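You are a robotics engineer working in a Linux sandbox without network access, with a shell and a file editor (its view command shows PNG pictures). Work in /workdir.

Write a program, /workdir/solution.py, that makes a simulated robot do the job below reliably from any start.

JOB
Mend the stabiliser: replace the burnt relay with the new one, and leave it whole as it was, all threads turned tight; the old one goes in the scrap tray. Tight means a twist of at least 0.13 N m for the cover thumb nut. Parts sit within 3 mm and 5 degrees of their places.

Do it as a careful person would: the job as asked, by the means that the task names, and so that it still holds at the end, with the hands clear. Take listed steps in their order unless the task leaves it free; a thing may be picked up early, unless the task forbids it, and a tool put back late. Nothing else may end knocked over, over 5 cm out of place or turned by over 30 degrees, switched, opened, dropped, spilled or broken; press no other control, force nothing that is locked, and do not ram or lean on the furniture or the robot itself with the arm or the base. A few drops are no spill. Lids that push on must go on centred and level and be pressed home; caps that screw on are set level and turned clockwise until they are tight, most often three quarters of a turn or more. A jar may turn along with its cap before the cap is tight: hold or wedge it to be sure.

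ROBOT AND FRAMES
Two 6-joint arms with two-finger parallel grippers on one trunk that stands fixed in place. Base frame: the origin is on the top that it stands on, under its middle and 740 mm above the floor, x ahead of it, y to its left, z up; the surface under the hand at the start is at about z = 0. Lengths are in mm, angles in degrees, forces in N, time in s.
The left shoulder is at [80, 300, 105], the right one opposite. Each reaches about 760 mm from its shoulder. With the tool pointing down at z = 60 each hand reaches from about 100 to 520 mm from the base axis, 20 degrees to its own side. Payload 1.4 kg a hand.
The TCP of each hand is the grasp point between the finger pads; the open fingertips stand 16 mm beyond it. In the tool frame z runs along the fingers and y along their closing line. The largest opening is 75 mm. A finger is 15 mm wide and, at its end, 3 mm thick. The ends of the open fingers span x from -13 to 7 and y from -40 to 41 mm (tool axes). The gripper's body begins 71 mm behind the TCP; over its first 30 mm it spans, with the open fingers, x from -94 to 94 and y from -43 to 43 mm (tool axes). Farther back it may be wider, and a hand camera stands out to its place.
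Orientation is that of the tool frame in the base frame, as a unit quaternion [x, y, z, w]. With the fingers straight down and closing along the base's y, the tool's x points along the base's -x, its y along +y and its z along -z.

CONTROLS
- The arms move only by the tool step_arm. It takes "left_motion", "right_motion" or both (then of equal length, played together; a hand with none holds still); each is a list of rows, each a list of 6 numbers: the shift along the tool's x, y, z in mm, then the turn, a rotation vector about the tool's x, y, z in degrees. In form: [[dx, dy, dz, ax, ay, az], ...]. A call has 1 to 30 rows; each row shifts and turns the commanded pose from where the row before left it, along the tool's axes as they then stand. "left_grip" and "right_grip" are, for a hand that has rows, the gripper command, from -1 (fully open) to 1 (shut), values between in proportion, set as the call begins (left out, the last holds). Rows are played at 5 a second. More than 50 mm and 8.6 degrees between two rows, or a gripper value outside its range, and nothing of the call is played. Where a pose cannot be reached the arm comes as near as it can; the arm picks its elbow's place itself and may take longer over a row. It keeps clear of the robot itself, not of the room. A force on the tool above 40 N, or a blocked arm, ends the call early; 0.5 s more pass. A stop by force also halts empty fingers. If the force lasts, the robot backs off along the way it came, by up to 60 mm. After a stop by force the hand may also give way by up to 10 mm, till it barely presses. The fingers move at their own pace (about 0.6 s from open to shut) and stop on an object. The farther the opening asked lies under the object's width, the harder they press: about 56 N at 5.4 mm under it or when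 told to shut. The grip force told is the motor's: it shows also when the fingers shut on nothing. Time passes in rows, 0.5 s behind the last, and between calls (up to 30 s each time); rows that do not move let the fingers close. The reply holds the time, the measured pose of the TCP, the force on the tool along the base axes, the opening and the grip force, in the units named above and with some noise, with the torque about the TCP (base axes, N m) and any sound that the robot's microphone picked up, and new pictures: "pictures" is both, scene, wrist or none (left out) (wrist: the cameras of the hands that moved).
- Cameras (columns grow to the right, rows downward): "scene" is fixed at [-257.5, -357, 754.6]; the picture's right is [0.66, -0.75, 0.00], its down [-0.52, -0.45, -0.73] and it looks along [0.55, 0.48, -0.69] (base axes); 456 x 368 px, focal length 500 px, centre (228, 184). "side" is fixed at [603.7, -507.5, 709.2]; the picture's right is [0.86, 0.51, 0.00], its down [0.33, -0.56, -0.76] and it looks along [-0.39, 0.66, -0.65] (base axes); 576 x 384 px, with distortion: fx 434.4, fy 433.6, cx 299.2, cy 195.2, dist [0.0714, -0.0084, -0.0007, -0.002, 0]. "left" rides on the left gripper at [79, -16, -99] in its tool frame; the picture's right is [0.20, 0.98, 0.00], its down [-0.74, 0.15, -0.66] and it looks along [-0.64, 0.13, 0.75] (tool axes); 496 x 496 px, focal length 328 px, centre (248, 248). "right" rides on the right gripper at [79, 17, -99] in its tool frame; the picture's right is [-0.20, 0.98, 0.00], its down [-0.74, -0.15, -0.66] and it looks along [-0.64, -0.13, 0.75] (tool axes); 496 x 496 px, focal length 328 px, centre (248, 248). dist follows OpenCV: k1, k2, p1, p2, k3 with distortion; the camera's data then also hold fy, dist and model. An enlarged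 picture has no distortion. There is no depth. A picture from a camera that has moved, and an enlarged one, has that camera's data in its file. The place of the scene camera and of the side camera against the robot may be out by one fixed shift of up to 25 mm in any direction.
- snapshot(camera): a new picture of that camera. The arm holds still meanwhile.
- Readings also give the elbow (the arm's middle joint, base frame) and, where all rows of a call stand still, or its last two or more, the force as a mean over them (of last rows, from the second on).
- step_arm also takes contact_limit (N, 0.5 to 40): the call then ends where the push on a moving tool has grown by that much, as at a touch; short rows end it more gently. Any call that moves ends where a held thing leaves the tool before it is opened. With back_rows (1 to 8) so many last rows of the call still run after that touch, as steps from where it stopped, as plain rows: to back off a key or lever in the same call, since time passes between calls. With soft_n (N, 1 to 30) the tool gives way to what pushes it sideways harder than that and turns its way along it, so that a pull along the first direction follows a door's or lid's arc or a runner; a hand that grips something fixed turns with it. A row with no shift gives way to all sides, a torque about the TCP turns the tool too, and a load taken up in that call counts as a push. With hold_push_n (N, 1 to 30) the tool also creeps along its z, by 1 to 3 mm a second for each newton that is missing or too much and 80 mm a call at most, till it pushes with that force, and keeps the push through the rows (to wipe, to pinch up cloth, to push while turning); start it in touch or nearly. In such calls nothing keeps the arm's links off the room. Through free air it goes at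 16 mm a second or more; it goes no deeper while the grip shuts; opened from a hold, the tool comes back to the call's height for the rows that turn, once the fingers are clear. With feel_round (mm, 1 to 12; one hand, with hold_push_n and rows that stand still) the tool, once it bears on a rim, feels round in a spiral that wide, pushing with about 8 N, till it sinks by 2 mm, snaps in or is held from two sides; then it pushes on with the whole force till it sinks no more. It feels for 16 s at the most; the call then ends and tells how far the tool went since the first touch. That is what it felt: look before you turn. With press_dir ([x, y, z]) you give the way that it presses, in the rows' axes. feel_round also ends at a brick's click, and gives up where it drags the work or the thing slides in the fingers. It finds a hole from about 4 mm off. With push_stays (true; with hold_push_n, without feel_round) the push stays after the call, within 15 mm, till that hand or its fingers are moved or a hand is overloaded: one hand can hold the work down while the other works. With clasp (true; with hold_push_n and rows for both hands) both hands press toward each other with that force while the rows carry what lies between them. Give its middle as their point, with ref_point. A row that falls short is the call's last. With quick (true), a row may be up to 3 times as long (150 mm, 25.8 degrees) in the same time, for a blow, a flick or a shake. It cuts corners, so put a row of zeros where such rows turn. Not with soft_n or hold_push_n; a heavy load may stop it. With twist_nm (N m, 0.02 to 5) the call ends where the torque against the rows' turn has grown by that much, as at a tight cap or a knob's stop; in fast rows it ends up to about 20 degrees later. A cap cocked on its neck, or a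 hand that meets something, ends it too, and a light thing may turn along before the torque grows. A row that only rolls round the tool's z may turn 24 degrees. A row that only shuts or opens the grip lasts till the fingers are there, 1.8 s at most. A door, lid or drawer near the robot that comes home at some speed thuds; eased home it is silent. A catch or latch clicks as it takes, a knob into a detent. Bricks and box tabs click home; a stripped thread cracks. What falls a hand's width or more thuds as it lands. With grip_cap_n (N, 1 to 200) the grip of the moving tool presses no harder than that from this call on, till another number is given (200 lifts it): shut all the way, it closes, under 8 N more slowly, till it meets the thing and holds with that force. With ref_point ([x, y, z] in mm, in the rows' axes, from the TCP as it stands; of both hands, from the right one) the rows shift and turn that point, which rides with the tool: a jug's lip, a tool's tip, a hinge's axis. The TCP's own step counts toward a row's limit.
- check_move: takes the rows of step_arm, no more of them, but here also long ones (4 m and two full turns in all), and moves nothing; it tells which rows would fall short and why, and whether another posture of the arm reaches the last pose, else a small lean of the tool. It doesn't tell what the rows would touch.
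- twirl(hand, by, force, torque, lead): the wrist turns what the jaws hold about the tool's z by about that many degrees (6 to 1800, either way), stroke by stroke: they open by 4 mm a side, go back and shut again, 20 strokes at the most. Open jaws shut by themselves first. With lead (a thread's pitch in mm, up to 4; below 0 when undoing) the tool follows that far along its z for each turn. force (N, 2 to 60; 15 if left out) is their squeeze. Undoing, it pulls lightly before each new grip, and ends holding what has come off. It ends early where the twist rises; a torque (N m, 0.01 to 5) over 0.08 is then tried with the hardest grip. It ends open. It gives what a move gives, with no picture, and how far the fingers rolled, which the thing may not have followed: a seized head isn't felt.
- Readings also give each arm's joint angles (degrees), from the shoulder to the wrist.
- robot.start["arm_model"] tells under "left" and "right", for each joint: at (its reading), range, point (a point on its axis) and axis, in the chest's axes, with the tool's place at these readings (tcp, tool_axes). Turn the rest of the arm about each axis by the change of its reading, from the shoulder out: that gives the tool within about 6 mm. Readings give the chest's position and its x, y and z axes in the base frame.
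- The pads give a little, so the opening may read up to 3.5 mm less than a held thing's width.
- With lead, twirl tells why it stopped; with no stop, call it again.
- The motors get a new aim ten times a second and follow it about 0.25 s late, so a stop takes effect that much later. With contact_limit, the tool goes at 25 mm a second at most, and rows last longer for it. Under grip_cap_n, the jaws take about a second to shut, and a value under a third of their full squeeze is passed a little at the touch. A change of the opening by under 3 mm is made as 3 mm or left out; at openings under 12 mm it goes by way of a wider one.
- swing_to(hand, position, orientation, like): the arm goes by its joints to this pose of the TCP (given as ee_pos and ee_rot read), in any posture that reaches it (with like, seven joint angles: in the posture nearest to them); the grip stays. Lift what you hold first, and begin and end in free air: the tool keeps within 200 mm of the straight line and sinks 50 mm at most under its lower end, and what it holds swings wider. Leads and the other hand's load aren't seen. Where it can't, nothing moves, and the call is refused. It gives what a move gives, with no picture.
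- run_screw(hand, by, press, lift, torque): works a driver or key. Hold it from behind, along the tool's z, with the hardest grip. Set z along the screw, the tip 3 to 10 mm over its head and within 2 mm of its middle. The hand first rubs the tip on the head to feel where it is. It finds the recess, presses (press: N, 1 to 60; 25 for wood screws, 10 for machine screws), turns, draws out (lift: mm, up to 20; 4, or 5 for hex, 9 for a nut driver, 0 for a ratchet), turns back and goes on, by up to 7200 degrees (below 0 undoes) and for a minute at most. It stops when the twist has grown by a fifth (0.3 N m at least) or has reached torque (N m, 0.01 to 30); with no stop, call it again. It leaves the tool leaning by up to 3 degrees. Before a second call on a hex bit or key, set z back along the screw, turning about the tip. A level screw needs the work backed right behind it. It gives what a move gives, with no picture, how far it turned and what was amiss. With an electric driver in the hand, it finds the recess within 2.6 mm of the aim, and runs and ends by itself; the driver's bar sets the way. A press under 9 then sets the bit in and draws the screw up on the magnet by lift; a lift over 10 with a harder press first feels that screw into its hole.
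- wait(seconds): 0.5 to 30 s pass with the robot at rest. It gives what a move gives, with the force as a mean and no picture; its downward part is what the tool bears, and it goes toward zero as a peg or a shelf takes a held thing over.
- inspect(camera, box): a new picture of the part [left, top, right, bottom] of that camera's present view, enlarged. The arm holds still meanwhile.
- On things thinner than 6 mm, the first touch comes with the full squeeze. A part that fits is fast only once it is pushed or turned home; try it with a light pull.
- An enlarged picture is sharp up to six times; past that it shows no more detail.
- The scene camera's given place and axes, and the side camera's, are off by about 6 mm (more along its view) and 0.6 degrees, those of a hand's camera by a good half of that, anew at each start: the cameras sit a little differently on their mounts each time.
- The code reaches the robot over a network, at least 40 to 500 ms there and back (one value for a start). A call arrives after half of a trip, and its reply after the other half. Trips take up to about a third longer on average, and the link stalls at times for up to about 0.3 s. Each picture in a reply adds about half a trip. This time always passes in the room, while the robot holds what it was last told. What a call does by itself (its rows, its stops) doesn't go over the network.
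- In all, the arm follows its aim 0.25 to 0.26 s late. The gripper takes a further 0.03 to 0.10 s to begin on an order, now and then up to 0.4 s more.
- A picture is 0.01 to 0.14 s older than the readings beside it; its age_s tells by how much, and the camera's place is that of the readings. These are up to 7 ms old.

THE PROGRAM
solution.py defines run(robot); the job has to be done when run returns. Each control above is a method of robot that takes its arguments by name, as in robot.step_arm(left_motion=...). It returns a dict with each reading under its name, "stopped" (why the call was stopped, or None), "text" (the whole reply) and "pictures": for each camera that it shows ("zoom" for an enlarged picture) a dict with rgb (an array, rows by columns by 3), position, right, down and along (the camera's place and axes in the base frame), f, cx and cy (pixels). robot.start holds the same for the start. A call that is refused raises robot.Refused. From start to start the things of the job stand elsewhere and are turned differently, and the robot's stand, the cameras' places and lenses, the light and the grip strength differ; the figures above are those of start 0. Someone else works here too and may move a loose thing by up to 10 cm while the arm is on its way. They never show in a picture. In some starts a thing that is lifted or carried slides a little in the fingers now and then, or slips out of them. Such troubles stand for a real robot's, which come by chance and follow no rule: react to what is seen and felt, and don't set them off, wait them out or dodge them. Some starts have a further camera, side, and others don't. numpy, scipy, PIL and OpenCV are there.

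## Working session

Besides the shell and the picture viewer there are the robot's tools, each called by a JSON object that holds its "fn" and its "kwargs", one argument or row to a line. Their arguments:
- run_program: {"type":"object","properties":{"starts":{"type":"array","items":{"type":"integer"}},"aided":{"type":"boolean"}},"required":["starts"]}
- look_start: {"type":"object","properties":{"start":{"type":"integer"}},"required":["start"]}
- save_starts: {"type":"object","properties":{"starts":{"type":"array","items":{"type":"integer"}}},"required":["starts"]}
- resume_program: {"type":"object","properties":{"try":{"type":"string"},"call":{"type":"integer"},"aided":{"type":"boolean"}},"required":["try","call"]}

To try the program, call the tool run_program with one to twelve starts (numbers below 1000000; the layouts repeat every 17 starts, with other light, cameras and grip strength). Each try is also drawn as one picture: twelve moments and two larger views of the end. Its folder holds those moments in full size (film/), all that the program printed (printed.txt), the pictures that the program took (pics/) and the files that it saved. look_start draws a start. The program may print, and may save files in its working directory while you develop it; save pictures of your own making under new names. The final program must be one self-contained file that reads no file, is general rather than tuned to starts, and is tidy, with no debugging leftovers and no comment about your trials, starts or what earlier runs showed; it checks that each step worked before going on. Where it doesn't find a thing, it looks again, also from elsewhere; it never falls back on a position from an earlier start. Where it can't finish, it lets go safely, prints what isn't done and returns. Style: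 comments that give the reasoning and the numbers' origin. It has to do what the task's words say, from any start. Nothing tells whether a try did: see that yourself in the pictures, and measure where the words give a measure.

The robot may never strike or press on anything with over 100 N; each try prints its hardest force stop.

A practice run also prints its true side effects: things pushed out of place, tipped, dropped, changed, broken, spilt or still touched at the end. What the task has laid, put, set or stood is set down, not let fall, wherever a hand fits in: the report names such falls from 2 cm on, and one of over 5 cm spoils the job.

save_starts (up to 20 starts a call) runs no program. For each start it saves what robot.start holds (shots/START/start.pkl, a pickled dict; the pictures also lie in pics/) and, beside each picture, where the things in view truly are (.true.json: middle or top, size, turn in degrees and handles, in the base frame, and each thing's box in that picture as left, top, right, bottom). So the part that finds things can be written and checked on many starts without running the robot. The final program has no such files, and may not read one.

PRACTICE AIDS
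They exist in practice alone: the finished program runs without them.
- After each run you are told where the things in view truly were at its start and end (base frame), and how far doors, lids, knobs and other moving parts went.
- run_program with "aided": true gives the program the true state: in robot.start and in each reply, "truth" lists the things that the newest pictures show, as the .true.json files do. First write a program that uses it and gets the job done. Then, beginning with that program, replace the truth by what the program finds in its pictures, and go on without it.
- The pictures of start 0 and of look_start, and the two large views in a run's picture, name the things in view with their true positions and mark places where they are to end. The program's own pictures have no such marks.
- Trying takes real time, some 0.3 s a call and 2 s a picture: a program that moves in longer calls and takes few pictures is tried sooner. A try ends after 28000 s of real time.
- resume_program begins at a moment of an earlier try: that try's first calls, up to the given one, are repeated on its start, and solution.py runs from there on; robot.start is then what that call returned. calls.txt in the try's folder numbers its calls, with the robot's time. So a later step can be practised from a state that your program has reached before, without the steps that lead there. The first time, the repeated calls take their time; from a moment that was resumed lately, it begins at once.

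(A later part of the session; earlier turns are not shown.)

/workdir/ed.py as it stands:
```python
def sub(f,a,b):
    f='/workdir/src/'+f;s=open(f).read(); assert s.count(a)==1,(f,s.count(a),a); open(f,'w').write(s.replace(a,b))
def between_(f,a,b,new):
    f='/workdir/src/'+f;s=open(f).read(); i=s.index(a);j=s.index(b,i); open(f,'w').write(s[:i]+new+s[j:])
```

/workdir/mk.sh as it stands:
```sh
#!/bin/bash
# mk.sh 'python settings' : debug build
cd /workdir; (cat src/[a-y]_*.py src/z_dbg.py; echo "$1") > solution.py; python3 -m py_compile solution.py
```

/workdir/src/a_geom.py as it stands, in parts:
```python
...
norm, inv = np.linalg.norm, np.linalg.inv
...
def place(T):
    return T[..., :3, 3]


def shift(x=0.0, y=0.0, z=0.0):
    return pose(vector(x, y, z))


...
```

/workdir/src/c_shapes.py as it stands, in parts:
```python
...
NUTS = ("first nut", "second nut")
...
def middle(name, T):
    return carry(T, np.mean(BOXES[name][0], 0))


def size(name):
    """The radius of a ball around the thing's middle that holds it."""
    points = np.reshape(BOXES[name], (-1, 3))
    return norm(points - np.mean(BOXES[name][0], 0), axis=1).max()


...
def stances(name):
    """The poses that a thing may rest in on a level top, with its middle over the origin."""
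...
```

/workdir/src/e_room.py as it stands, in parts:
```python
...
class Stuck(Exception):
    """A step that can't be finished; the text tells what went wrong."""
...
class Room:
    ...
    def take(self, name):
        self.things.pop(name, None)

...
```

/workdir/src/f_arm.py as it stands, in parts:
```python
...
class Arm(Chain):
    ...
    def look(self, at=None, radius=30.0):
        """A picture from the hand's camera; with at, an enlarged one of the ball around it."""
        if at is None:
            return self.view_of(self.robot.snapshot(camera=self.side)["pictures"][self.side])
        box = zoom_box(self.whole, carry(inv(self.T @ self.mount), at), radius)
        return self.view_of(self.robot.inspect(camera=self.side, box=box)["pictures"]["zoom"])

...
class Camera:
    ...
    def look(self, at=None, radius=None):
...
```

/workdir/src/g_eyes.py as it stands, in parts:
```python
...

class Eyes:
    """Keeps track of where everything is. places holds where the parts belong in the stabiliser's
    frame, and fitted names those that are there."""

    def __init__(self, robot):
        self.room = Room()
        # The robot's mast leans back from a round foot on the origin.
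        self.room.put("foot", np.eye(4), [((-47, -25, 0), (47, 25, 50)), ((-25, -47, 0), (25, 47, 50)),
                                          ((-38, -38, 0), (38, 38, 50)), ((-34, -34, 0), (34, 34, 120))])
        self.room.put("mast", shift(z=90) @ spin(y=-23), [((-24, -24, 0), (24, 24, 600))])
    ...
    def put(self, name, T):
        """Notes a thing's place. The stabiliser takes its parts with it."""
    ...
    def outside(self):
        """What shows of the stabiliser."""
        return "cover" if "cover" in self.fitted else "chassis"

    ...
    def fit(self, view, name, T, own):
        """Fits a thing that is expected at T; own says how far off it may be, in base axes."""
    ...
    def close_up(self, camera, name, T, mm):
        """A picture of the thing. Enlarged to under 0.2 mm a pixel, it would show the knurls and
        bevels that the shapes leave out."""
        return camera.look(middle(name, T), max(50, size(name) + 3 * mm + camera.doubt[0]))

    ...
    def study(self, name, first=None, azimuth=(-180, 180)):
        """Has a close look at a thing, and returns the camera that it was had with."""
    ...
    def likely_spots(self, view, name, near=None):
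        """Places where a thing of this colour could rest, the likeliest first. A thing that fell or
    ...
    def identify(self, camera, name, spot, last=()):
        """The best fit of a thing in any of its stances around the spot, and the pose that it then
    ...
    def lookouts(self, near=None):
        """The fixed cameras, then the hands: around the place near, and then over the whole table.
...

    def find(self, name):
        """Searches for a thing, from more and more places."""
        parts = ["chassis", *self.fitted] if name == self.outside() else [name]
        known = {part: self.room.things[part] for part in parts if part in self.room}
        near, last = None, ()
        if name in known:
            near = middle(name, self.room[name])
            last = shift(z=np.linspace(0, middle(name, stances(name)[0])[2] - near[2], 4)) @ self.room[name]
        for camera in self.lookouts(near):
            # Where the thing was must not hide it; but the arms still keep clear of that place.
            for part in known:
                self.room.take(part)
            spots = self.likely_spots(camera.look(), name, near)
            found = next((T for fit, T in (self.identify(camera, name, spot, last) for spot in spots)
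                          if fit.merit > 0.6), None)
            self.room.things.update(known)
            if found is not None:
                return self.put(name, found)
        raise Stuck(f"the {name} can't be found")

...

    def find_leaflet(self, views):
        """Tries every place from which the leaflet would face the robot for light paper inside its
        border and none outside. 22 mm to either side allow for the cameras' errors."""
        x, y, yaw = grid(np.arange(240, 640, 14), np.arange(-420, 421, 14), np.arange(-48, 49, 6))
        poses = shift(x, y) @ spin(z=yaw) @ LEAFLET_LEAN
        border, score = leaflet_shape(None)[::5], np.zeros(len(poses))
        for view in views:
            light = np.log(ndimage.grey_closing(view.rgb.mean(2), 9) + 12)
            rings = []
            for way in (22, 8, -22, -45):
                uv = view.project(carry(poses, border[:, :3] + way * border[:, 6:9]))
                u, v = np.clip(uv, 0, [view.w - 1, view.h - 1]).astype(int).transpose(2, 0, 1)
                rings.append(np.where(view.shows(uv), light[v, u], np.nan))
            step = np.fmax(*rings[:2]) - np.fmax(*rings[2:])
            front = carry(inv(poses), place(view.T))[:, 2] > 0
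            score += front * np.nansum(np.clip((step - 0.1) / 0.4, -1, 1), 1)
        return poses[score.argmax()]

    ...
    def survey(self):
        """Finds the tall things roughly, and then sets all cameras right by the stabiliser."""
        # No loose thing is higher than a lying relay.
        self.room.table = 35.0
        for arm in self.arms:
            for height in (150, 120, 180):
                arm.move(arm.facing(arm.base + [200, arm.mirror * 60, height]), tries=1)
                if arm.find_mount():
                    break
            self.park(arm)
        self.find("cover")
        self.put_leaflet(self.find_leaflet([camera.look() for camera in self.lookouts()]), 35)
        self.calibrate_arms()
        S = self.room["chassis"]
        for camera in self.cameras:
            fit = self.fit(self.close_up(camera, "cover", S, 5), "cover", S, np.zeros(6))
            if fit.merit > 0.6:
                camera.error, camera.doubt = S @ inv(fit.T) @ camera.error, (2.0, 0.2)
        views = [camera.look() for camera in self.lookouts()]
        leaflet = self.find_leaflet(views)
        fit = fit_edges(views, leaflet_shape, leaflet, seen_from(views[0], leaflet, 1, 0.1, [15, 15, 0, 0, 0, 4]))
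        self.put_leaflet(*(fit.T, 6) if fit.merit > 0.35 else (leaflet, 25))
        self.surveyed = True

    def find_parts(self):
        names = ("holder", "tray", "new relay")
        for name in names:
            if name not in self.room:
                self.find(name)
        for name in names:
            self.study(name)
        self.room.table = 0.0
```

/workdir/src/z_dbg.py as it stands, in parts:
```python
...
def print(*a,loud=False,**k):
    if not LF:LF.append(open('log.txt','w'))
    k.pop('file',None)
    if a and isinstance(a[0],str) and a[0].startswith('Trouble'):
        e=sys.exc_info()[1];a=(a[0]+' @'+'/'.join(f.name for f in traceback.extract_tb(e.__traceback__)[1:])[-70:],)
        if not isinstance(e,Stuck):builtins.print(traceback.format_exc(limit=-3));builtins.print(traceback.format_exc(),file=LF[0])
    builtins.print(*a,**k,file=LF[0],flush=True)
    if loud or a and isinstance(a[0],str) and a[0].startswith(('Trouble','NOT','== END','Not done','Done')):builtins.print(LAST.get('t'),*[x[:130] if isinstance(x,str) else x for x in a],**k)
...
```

View /workdir/runs/050_start114/film.png

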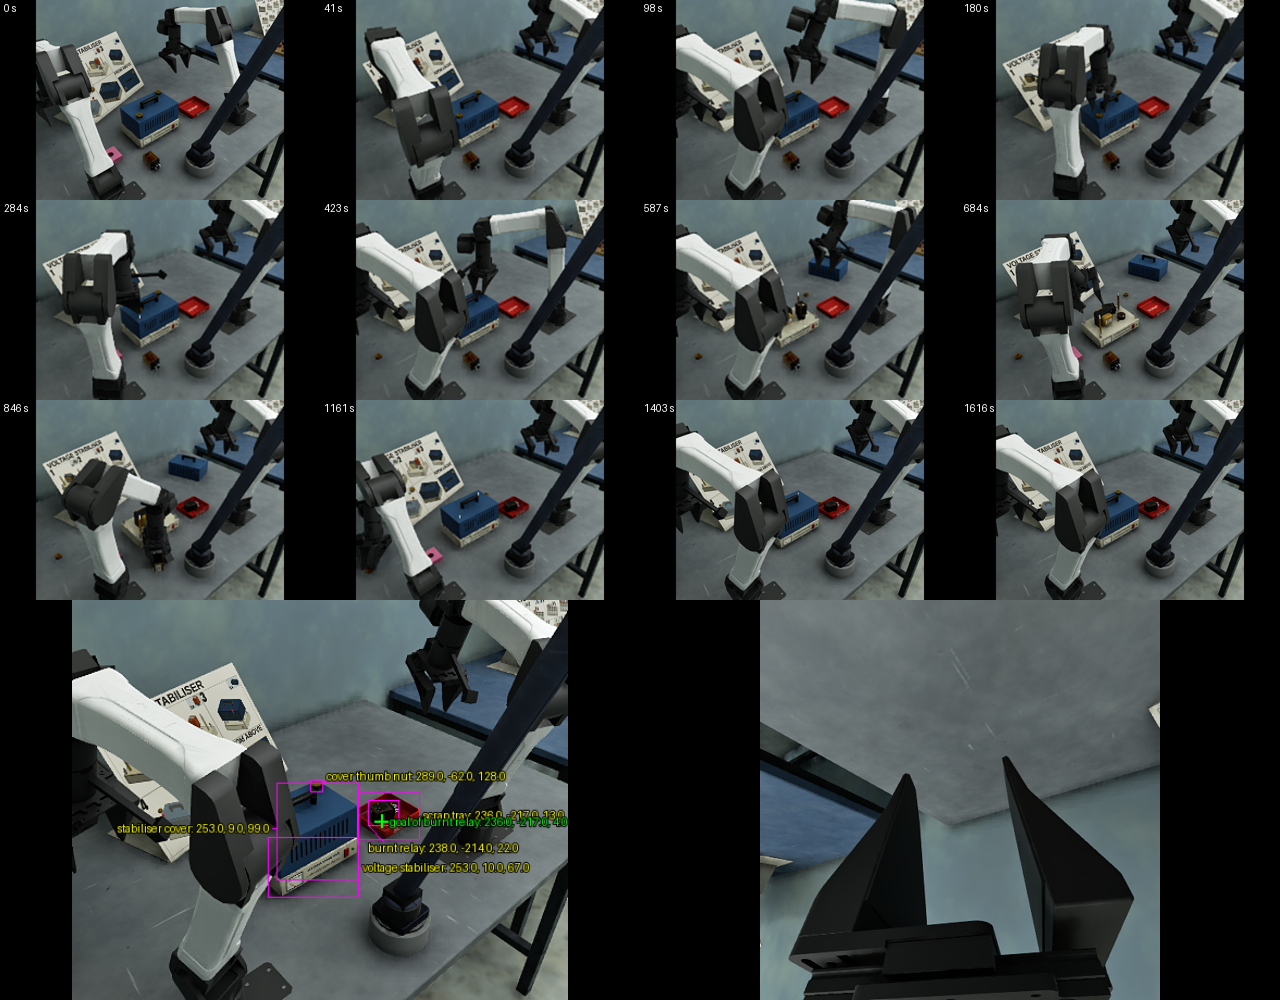

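```bash
cd /workdir && ls runs/050_start111/pics | head -12; python3 - <<'E'
from PIL import Image
import glob
fs=sorted(glob.glob('runs/050_start111/pics/*.png'))
print(fs[:8])
ims=[Image.open(f).convert('RGB') for f in fs if 'scene' in f][:2]+[Image.open(f).convert('RGB') for f in fs if 'zoom' in f][:2]
W=sum(i.width for i in ims);o=Image.new('RGB',(W,max(i.height for i in ims)));x=0
for i in ims:o.paste(i,(x,0));x+=i.width
o.save('v/a.png');print(o.size)
E
```

```text
000_left.json
000_left.png
000_right.json
000_right.png
000_scene.json
000_scene.png
000_side.json
000_side.png
003_left.json
003_left.png
008_right.json
008_right.png
['runs/050_start111/pics/000_left.png', 'runs/050_start111/pics/000_right.png', 'runs/050_start111/pics/000_scene.png', 'runs/050_start111/pics/000_side.png', 'runs/050_start111/pics/003_left.png', 'runs/050_start111/pics/008_right.png', 'runs/050_start111/pics/011_scene.png', 'runs/050_start111/pics/012_zoom.png']
(1824, 368)
```

View /workdir/v/a.png

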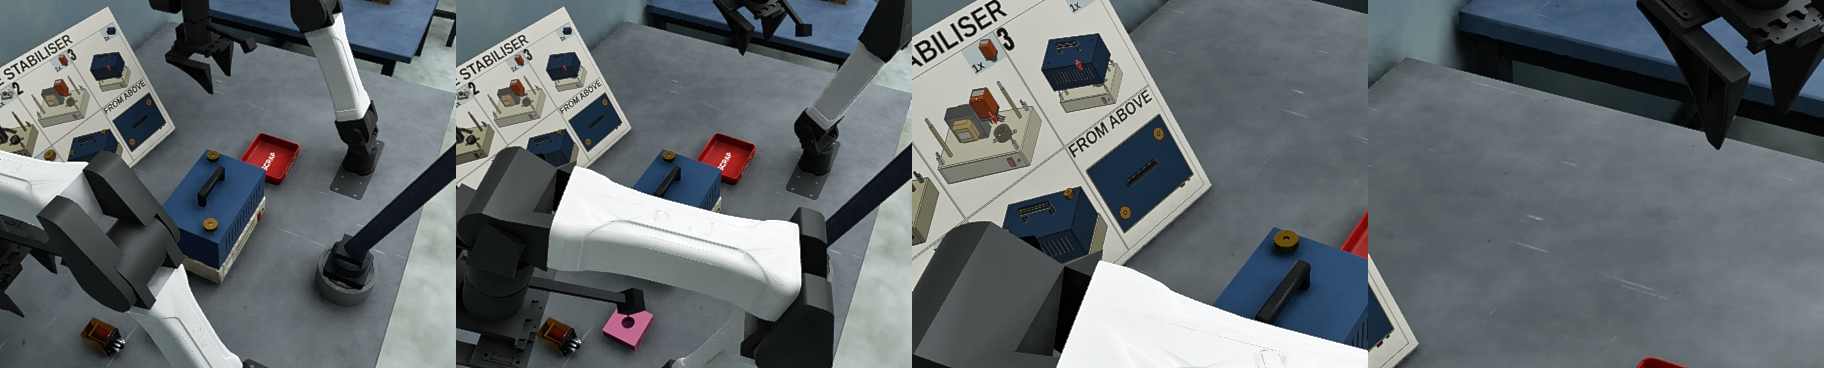

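```bash
cd /workdir && cat src/b_vision.py; grep -h "identify.* cover" runs/04[0-5]_*/log.txt runs/050_*/log.txt | awk '{print $3, $0}' | cut -c1-130 | sort | head -0; for f in runs/04[0-5]_*/log.txt runs/050_*/log.txt; do awk '/found cover/{exit} /identify/{s=s" | "$3" "$(NF-6)" "$(NF-5)" "$(NF-4)} END{print FILENAME, s}' $f; done | cut -c6-150 | head -80
```

```text
# ------------------------------------------------------- pictures and edges

class View:
    """A picture with its pinhole camera; T takes camera axes to the base frame."""

    def __init__(self, picture):
        self.rgb = cv2.GaussianBlur(picture["rgb"].astype(np.float32), (0, 0), 0.6)
        self.h, self.w = self.rgb.shape[:2]
        self.f = picture["f"]
        # The given centre counts from the picture's corner, numpy from the first pixel's middle.
        self.c = np.array([picture["cx"], picture["cy"]]) - 0.5
        if picture.get("dist") is not None:
            K = np.array([[self.f, 0, self.c[0]], [0, picture.get("fy", self.f), self.c[1]], [0, 0, 1]])
            square = K.copy()
            square[1, 1] = self.f
            self.rgb = cv2.undistort(self.rgb, K, np.array(picture["dist"], float), None, square)
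        axes = np.array([picture["right"], picture["down"], picture["along"]], float).T
        self.T = pose(picture["position"], Rotation.from_matrix(axes).as_matrix())
        self.hidden = np.zeros((self.h, self.w), np.uint8)

    def pixel(self, Xc):
        return Xc[..., :2] / np.maximum(Xc[..., 2:], 1e-3) * self.f + self.c

    def project(self, X):
        return self.pixel(carry(inv(self.T), X))

    def ray(self, uv):
        d = (np.asarray(uv, float) - self.c) / self.f
        return np.concatenate([d, np.ones(d.shape[:-1] + (1,))], -1) @ self.T[:3, :3].T

    def on_level(self, uv, z):
        d = self.ray(uv)
        return self.T[:3, 3] + d * ((z - self.T[2, 3]) / np.minimum(d[..., 2:], -1e-6))

    def shows(self, uv, margin=2):
        u, v = uv[..., 0], uv[..., 1]
        ok = (u > margin) & (v > margin) & (u < self.w - 1 - margin) & (v < self.h - 1 - margin)
        return ok & (self.hidden[np.clip(v, 0, self.h - 1).astype(int), np.clip(u, 0, self.w - 1).astype(int)] == 0)

    def hide(self, X):
        """Marks what lies within the outline of the points X, or within a third of a degree of it."""
        outline = cv2.convexHull(np.int32(np.clip(self.project(X), -5000, 5000)))
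        cv2.fillConvexPoly(self.hidden, outline, 1)
        cv2.polylines(self.hidden, [outline], True, 1, 2 * int(self.f / 164) + 1)

    def colour(self, uv):
        uv = np.asarray(uv, np.float32)
        flat = uv.reshape(-1, uv.shape[-2], 2) if uv.ndim > 2 else uv.reshape(-1, 1, 2)
        out = cv2.remap(self.rgb, flat[..., 0], flat[..., 1], cv2.INTER_LINEAR, borderMode=cv2.BORDER_REPLICATE)
        return out.reshape(uv.shape[:-1] + (3,))


# What an edge's inner side has more of than its outer side, as weights on the logarithms of red,
# green and blue. Ratios of colours don't change with the light's strength or the camera's cast.
ANY = (0.0, 0.0, 0.0)
BLUE = (-0.9, 0.0, 0.9)
YELLOW = (0.7, 0.2, -0.9)
RED = (1.2, -1.2, 0.0)
DARK = (-0.4, -0.4, -0.4)
LIGHT = (0.4, 0.4, 0.4)
WHITE = (-0.3, 0.0, 1.0)


def edge(points, tangents, inward, cue=ANY, weight=1.0):
    """Edge samples as rows: place, direction, a way to the inner side, colour cue, weight."""
    n = len(points)
    columns = [points, unit(tangents), unit(inward), cue]
    return np.c_[tuple(np.broadcast_to(c, (n, 3)) for c in columns) + (np.full(n, weight),)]


def line(a, b, inward=EZ, cue=ANY, weight=1.0, step=4.0):
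    a, b = np.asarray(a, float), np.asarray(b, float)
    n = max(2, int(norm(b - a) / step))
    return edge(a + np.outer((np.arange(n) + 0.5) / n, b - a), b - a, inward, cue, weight)


def frame(low, high, z, cue, step):
    """A level rectangle."""
    points = vector(*np.array([low, (high[0], low[1]), high, (low[0], high[1])]).T, z)
    return np.vstack([line(a, b, np.cross(EZ, b - a), cue, 1, step) for a, b in zip(points, np.roll(points, -1, 0))])


def ring(centre, radius, cue=ANY, weight=1.0, n=24):
    """A level circle."""
    out = bearing(np.arange(n) * 360 / n)
    return edge(centre + radius * out, np.cross(EZ, out), -out, cue, weight)


def rod(eye, centre, radius, low, high, cue=ANY, weight=1.0, step=3.0):
    """The two outlines of an upright cylinder."""
    gap = np.r_[eye[:2] - centre[:2], 0]
    angle = np.degrees(np.arccos(min(1.0, radius / max(norm(gap), 1e-6))))
    sides = [bearing(heading(gap) + s * angle) for s in (-1, 1)]
    foot = np.r_[centre[:2], 0]
    return np.vstack([line(foot + radius * s + low * EZ, foot + radius * s + high * EZ, -s, cue, weight, step)
                      for s in sides])


def block(eye, low, high, cue=ANY, weight=1.0, crease=0.5, step=4.0, skip=()):
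    """The edges of a box that show from eye: outlines with the cue, creases with none.
    skip names faces, as (axis, 0 or 1), whose edges are left out."""
    corner = np.array([low, high], float)
    faces = [(a, s) for a in range(3) for s in (0, 1)]
    seen = {(a, s): (eye[a] - corner[s, a]) * (2 * s - 1) > 0 for a, s in faces}
    rows = [np.zeros((0, 13))]
    for f in faces:
        for g in faces:
            if f[0] < g[0] and (seen[f] or seen[g]) and f not in skip and g not in skip:
                ends = corner.copy()
                ends[:, f[0]], ends[:, g[0]] = corner[f[1], f[0]], corner[g[1], g[0]]
                inward = np.eye(3)[f[0]] * (1 - 2 * f[1]) + np.eye(3)[g[0]] * (1 - 2 * g[1])
                if seen[f] != seen[g]:
                    rows.append(line(*ends, inward, cue, weight, step))
                elif crease:
                    rows.append(line(*ends, inward, ANY, weight * crease, step))
    return np.vstack(rows)


def drum(centre, radius, low, high):
    """Points around both ends of an upright cylinder."""
    angle, z = grid(np.arange(0, 360, 10), (low, high))
    return centre + radius * bearing(angle) + vector(z=z)


def outline(eye, points, cue=ANY, weight=1.0, step=4.0):
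    """The outline, as seen from eye, of the convex body that has these corners."""
    middle = points.mean(0)
    flat = (points - eye) @ np.linalg.svd((middle - eye)[None])[2].T
    loop = points[cv2.convexHull(np.float32(1000 * flat[:, 1:] / flat[:, :1]), returnPoints=False).ravel()]
    sides = np.roll(loop, -1, 0) - loop
    run = np.r_[0, np.cumsum(norm(sides, axis=1))]
    at = np.arange(step / 2, run[-1], step)
    k = np.searchsorted(run, at) - 1
    samples = loop[k] + unit(sides[k]) * (at - run[k])[:, None]
    return edge(samples, sides[k], middle - samples, cue, weight)


def blocked(points, eye, boxes):
    """Which of the points have one of the boxes (low, high) in their line of sight."""
    d = eye - points[:, None]
    d = np.where(abs(d) < 1e-9, 1e-9, d)
    low, high = np.array(boxes, float).transpose(1, 0, 2)
    a, b = (low + 0.2 - points[:, None]) / d, (high - 0.2 - points[:, None]) / d
    enter, leave = np.minimum(a, b).max(2), np.maximum(a, b).min(2)
    return ((enter < leave) & (leave > 0) & (enter < 1)).any(1)


def unhidden(edges, eye, *boxes):
    return edges[~blocked(edges[:, :3], eye, boxes)]


def apart(edges, eye, *boxes):
    """The samples that have none of the boxes before them or behind them."""
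    edges = unhidden(edges, eye, *boxes)
    return unhidden(edges, 2 * edges[:, None, :3] - eye, *boxes)


def edge_profiles(view, T, edges, reach):
    """For an object at T in camera axes: how much each sample's surroundings look like its edge,
    up to reach pixels to either side, and how the sample moves with a screw of the object."""
    X = carry(T, edges[:, :3])
    uv = view.pixel(X)
    along = view.pixel(X + 0.01 * edges[:, 3:6] @ T[:3, :3].T) - uv
    # An edge that runs away from the camera counts for as much of its length as shows.
    shown = np.minimum(norm(along, axis=1) * X[:, 2] / (0.01 * view.f), 1)
    keep = (X[:, 2] > 20) & view.shows(uv) & (shown > 0.2)
    edges, X, uv, along, shown = edges[keep], X[keep], uv[keep], unit(along[keep]), shown[keep]
    if not len(edges):
        return None
    normal = along[:, ::-1] * [1, -1]
    inward = view.pixel(X + 0.01 * edges[:, 6:9] @ T[:3, :3].T) - uv
    normal *= np.where((normal * inward).sum(1) < 0, -1, 1)[:, None]
    at = uv[:, None] + np.arange(-reach - 1, reach + 2)[None, :, None] * normal[:, None]
    strip = sum(view.colour(at + k * along[:, None]) for k in (-1.5, 0, 1.5)) / 3
    slope = (strip[:, 2:] - strip[:, :-2]) / 2
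    # Adding 12 grey levels keeps the grain of dark parts from counting as contrast.
    contrast = slope / (ndimage.uniform_filter1d(strip, 7, axis=1)[:, 1:-1] + 12)
    cue = edges[:, None, 9:12]
    score = np.where(cue.any(2), (contrast * cue).sum(2), np.sqrt((contrast ** 2).mean(2)))
    score = np.maximum(score, 0) * view.shows(at[:, 1:-1], 1)
    g = np.c_[normal, -(normal * X[:, :2]).sum(1) / X[:, 2]] * (view.f / X[:, 2:]) @ T[:3, :3]
    J = np.c_[g, np.cross(edges[:, :3], g) * np.pi / 180]
    return score, norm(slope, axis=2), J, edges[:, 12] * shown, uv, normal


def edge_offsets(score, steep, gate):
    """The best edge near each sample: its offset in pixels and how far it can be trusted."""
    n, width = score.shape
    rows, offsets = np.arange(n), np.arange(width) - width // 2
    strength = score / (score + 0.05)
    peak = np.zeros_like(score, bool)
    peak[:, 2:-2] = (score[:, 2:-2] >= score[:, 1:-3]) & (score[:, 2:-2] > score[:, 3:-1])
    merit = peak * strength * np.exp(-0.5 * (offsets / gate) ** 2)
    k = np.clip(merit.argmax(1), 2, width - 3)
    trust = np.where((merit.max(1) > 0) & (score[rows, k] > 0.012), strength[rows, k], 0.0)
    # The place comes from the plain slope, which doesn't lean to the darker side as contrast does.
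    k = k - 1 + np.stack([steep[rows, k + i] for i in (-1, 0, 1)], 1).argmax(1)
    a, b, c = (steep[rows, k + i] for i in (-1, 0, 1))
    return offsets[k] + np.clip(0.5 * (a - c) / np.minimum(a - 2 * b + c, -1e-6), -0.7, 0.7), trust


class Fit:
    """An object's pose T, the weight of its edge samples that are in sight (count), the share of
    that which was found (quality), and the covariance of a screw applied in the object's own axes."""

    def __init__(self, T, count=0.0, quality=0.0, cov=None):
        self.T, self.count, self.quality, self.cov = T, count, quality, cov
        # A few samples may well lie on other things' edges, and a third of many do so by chance.
        self.merit = quality * min(1.0, count / 35) ** 0.5
        self.evidence = count * (quality - 0.35)


def fit_edges(views, shape, T, spread, search=True):
    """Moves the pose T until the edges shape(eye) lie on edges in the views.
    spread holds the pose's uncertainty: six standard deviations, or their covariance."""
    spread = np.asarray(spread, float)
    cov = np.diag(spread ** 2) if spread.ndim == 1 else spread
    root = np.linalg.cholesky(cov + 1e-8 * np.eye(6))
    start = T

    def gather(reach):
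        parts = []
        for view in views:
            local = inv(view.T) @ T
            parts.append(edge_profiles(view, local, shape(inv(local)[:3, 3]), reach))
        parts = [p for p in parts if p is not None]
        return [np.concatenate(c) for c in zip(*parts)] if parts else None

    found = gather(6)
    if found is None:
        return Fit(T)
    if search:
        # The offsets are nearly linear in the screw, so thousands of poses can be scored by
        # looking up profiles taken once. The profiles get sharper as the swarm contracts.
        rng = np.random.default_rng(0)
        reach = int(np.clip(3 * np.median(norm(found[2] @ root, axis=1)) + 6, 8, 110))
        score, _, J, weight = gather(reach)[:4]
        strength, A, rows = score / (score + 0.05), J @ root, np.arange(len(J))[:, None]
        swarm = rng.normal(size=(3000, 6)) * 1.2
        for blur in np.geomspace(max(reach / 9, 1.5), 1.0, 9):
            ramp = np.exp(-0.5 * (np.arange(-int(3 * blur), int(3 * blur) + 1) / blur) ** 2)
            near = np.exp(ndimage.grey_dilation(np.log(strength + 1e-3), structure=np.log(ramp)[None]))
            near[:, [0, -1]] = 0.15
            index = np.clip(np.rint(A @ swarm.T) + reach, 0, 2 * reach).astype(int)
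            merit = weight @ near[rows, index] / weight.sum() - 0.003 * (swarm ** 2).sum(1)
            elite = swarm[np.argsort(-merit)[:40]]
            jitter = np.linalg.cholesky(inv(A.T @ A / len(A) / (0.55 * blur) ** 2 + 4 * np.eye(6)))
            swarm = np.vstack([elite, np.repeat(elite, 30, 0) + rng.normal(size=(1200, 6)) @ jitter.T])
        T = T @ screw(root @ elite[0])
    for gate in (4.0, 3.0, 2.0, 1.5, 1.5):
        found = gather(10)
        if found is None:
            return Fit(T)
        score, steep, J, weight = found[:4]
        offset, trust = edge_offsets(score, steep, gate)
        prior, step = inv(root @ root.T), np.zeros(6)
        for _ in range(5):
            # Neighbouring samples err alike, so each counts as if it were good to 1 pixel only.
            w = weight * trust / (1 + ((offset - J @ step) / (0.4 * gate)) ** 2) ** 2
            H = J.T @ (w[:, None] * J) + prior
            step = np.linalg.solve(H, J.T @ (w * offset) - prior @ unscrew(inv(start) @ T))
        T = T @ screw(step)
    # A sample counts as found within 1.2 pixels, or within the 0.4 mm that the shapes are good to.
    good = (trust > 0) & (abs(offset - J @ step) < np.maximum(1.2, 0.4 * norm(J[:, :3], axis=1)))
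    return Fit(T, weight.sum(), weight[good].sum() / weight.sum(), inv(H))

040_start51/log.txt  | scene scene cover [256.
040_start52/log.txt  | scene scene cover [200.
040_start54/log.txt  | scene scene cover [216.
040_start55/log.txt  | scene scene cover [260.
040_start56/log.txt  | scene scene cover [236.
040_start58/log.txt  | scene scene cover [236.
040_start60/log.txt  | scene scene cover [260.
040_start62/log.txt  | scene cover [ 228.
040_start63/log.txt  | scene scene cover [216.
040_start64/log.txt  | scene scene cover [176.
040_start65/log.txt  | scene scene cover [260.
040_start67/log.txt  | scene cover [ 232.
041_start68/log.txt  | scene 45.6] 0.97 204
041_start69/log.txt  | scene 45.6] 0.93 160
041_start70/log.txt  | scene 45.6] 0.96 211
041_start71/log.txt  | scene 45.6] 0.98 217
041_start72/log.txt  | scene 45.6] 0.97 217
041_start73/log.txt  | scene 45.6] 0.91 211
041_start74/log.txt  | scene 45.6] 0.92 153
041_start75/log.txt  | scene 45.6] 0.98 215
041_start76/log.txt  | scene 45.6] 0.95 196
041_start77/log.txt  | scene 45.6] 0.9 80
041_start78/log.txt  | scene 0.45 97 [ | scene 0.35 126 [ | scene 45.6] 0.36 68 | side 45.6] 0.87 205
041_start79/log.txt  | scene 45.6] 0.97 214
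042_start104/log.txt  | scene 45.6] 0.95 211
042_start105/log.txt  | scene 45.6] 0.98 217
042_start80/log.txt  | scene 45.6] 0.93 105
042_start81/log.txt  | scene 45.6] 0.97 212
042_start82/log.txt  | scene 45.6] 0.98 217
042_start83/log.txt  | scene 0.24 163 [ | side 45.6] 0.78 105
042_start84/log.txt  | scene 45.6] 0.97 206
042_start85/log.txt  | scene 45.6] 0.96 189
042_start87/log.txt  | scene 45.6] 0.94 208
042_start88/log.txt  | scene 45.6] 0.98 214
042_start92/log.txt  | scene 45.6] 0.97 216
042_start94/log.txt  | scene 45.6] 0.98 217
043_start84/log.txt 
044_start84/log.txt  | left 0.74 128 [ | right ] 0.73 136
045_start100/log.txt  | scene 45.6] 0.95 211
045_start101/log.txt  | scene 45.6] 0.85 211
045_start86/log.txt  | scene 45.6] 0.9 200
045_start89/log.txt  | scene 45.6] 0.95 175
045_start90/log.txt  | scene 45.6] 0.86 122
045_start91/log.txt  | scene 45.6] 0.96 213
045_start93/log.txt  | scene 45.6] 0.98 215
045_start95/log.txt  | scene 45.6] 0.94 201
045_start96/log.txt  | scene 45.6] 0.97 210
045_start97/log.txt  | scene 45.6] 0.95 208
045_start98/log.txt  | scene 45.6] 0.91 177
045_start99/log.txt  | scene 45.6] 0.98 216
050_start106/log.txt  | scene 45.6] 0.98 206
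050_start107/log.txt  | scene 45.6] 0.99 212
050_start108/log.txt  | scene 0.91 209 [
050_start109/log.txt  | scene 45.6] 0.97 208
050_start110/log.txt  | scene 45.6] 0.86 159
050_start111/log.txt  | scene 45.6] 0.24 101 | scene 0.71 63 [
050_start112/log.txt  | scene 45.6] 0.84 150
050_start113/log.txt  | scene 0.97 209 [
050_start114/log.txt  | scene 45.6] 0.92 118
050_start115/log.txt  | scene 45.6] 0.97 215
050_start116/log.txt  | scene 45.6] 0.86 211
050_start117/log.txt  | scene 45.6] 0.98 216
```

```bash
cd /workdir && python3 - <<'E'
exec(open('/workdir/ed.py').read())
between_('g_eyes.py','    def find(self, name):','    def find_leaflet(','''    def sightings(self, name):
        """Fits of the thing and the poses that it then rests in, from more and more places."""
        parts = ["chassis", *self.fitted] if name == self.outside() else [name]
        known = {part: self.room.things[part] for part in parts if part in self.room}
        near, last = None, ()
        if name in known:
            near = middle(name, self.room[name])
            last = shift(z=np.linspace(0, middle(name, stances(name)[0])[2] - near[2], 4)) @ self.room[name]
        for camera in self.lookouts(near):
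            # Where the thing was must not hide it; but the arms still keep clear of that place.
            for part in known:
                self.room.take(part)
            spots = self.likely_spots(camera.look(), name, near)
            fits = (self.identify(camera, name, spot, last) for spot in spots)
            found = next(((fit, T) for fit, T in fits if fit.merit > 0.6 and on_table(name, T)), None)
            self.room.things.update(known)
            if found:
                yield found
        raise Stuck(f"the {name} can't be found")

    def find(self, name):
        """Searches until a close look bears a sighting out, and returns the camera of that look."""
        things = dict(self.room.things)
        for _, T in self.sightings(name):
            self.put(name, T)
            try:
                return self.study(name)
            except Lost:
                self.room.things = dict(things)

    def find_again(self, name):
        """A fitted part has either been moved with the stabiliser or has come out of it, and a
        loose one may have dropped back into its place. A nut can be told from its twin only if
        the stabiliser's place is sure."""
        self.sought.add(name)
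        if name in ("chassis", *self.fitted, *NUTS):
            camera = self.find(self.outside())
        if name in ("chassis", *self.fitted):
            if name in ("chassis", "cover"):
                return
            home = self.home(name)
            if self.fit(self.close_up(camera, name, home, 2), name, home, [1, 1, 1, 1, 1, 2]).merit > 0.45:
                return
            self.fitted.discard(name)
            self.carried.add(name)
        self.find(name)
        if name in self.places and name != "cover" and self.room[name][2, 2] > 0.99:
            if (abs(place(inv(self.home(name)) @ self.room[name])) < [3, 3, 12]).all():
                self.fitted.add(name)

''')
sub('g_eyes.py','''        self.find("cover")
''','''        # No hand can go for a close look yet, so it takes a sighting of a third of the cover's edges.
        self.put("cover", next(T for fit, T in self.sightings("cover") if fit.evidence > 35))
''')
sub('g_eyes.py','''            if name not in self.room:
                self.find(name)
''','''            if name not in self.room:
                self.put(name, next(self.sightings(name))[1])
''')
sub('g_eyes.py','''class Eyes:
''','''def on_table(name, T):
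    """The table is 1300 mm wide and begins 65 mm behind the origin."""
    x, y, _ = middle(name, T)
    return min(x + 65, 650 - abs(y)) > size(name) / 3


class Eyes:
''')
E
grep -n "self.find(" src/*.py
```

```text
src/g_eyes.py:275:            camera = self.find(self.outside())
src/g_eyes.py:284:        self.find(name)
```

```bash
cd /workdir && python3 - <<'E'
exec(open('/workdir/ed.py').read())
sub('g_eyes.py','''so it takes a sighting of a third of the cover's edges.''','''so it takes a quarter of the evidence of a full view.''')
E
./mk.sh 'NOSIDE=0.6'; cp -r src old/src_051; grep -n "Trouble" -A6 runs/050_start112/log.txt | cut -c1-160; grep -n "Trouble" -B2 -A6 runs/050_start113/log.txt | cut -c1-160; grep -h "tight " runs/050_*/log.txt | tr '\n' '|'
```

```text
117:Trouble: the new relay doesn't show in its place. @plug/fetch/pick/confirm
118-   [258] identify scene new relay [172. 372.   0.] 0.89 76 [163.  368.4  17.5] 90
119-  found new relay 590.7 [163.  368.4  17.5] 160 truth ([170.0, 363.0, 18.0], 160.0, 90)
120-   [259] recover/find_again/study new relay 0.86 114 [-1.5 -0.   1.7 -0.1 -0.7 -0.3]
121-   [275] identify left new relay [163.  368.4   0. ] 0.85 114 [160.9 367.3  17.5] 90
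122-   [276] recover/find_again/study/confirm new relay 0.79 114 [-1.5 -0.   1.7  0.  -0.7 -0. ]
123-   [277] plug/examine/study new relay 0.72 115 [ 0.1 -0.3  0.  -0.  -0.  -0.1]
155-  move cover left b40 [  0.   0. 146.] None
156-   [287] put_cover_on/fetch/pick/confirm cover 0.37 75 [ 5.9  0.1  0.1 -0.  -0.   0.2]
157:Trouble: the cover doesn't show in its place. @put_cover_on/fetch/pick/confirm
158-   [443] identify scene cover [ 496. -176.    0.] 0.25 104 [ 484.7 -149.    38.2] 0
159-   [599] identify side cover [564. 416.   0.] 0.98 171 [587.4 427.1  38.2] 0
160-  found cover 710.0 [587.4 427.1  38.2] 70 truth ([584.0, 424.0, 53.0], -20.0, 0)
161-   [600] recover/find_again/study cover 0.94 176 [-2.4  2.5  0.  -0.1 -0.1  0.1]
162-   [756] identify left cover [587.4 427.1   0. ] 0.95 175 [584.1 425.7  38.2] 0
163-   [757] recover/find_again/study/confirm cover 0.94 175 [-2.4  2.5  0.  -0.1 -0.1  0.1]
  tight True 0.06 0.33 20.1 0|  tight True 0.07 0.34 19.8 1|  tight True 0.08 0.36 20.4 1|  tight True 0.06 0.37 19.7 1|  tight True 0.06 0.3 19.4 23|  tight True 0.07 0.39 19.8 1|  tight True 0.06 0.28 20.5 2|  tight True 0.08 0.33 20.5 3|  tight True 0.07 0.33 19.6 0|  tight True 0.07 0.44 19.9 1|  tight True 0.08 0.35 19.5 2|  tight True 0.07 0.41 19.9 0|  tight True 0.08 0.35 20.7 5|  tight True 0.05 0.35 19.9 0|  tight True 0.06 0.31 19.3 17|  tight True 0.05 0.34 19.9 0|  tight True 0.06 0.35 20.5 1|  tight True 0.09 0.34 20.7 1|  tight True 0.07 0.3 20.7 2|  tight True 0.08 0.36 19.2 6|  tight True 0.09 0.4 20.0 1|  tight True 0.07 0.38 20.0 1|
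```

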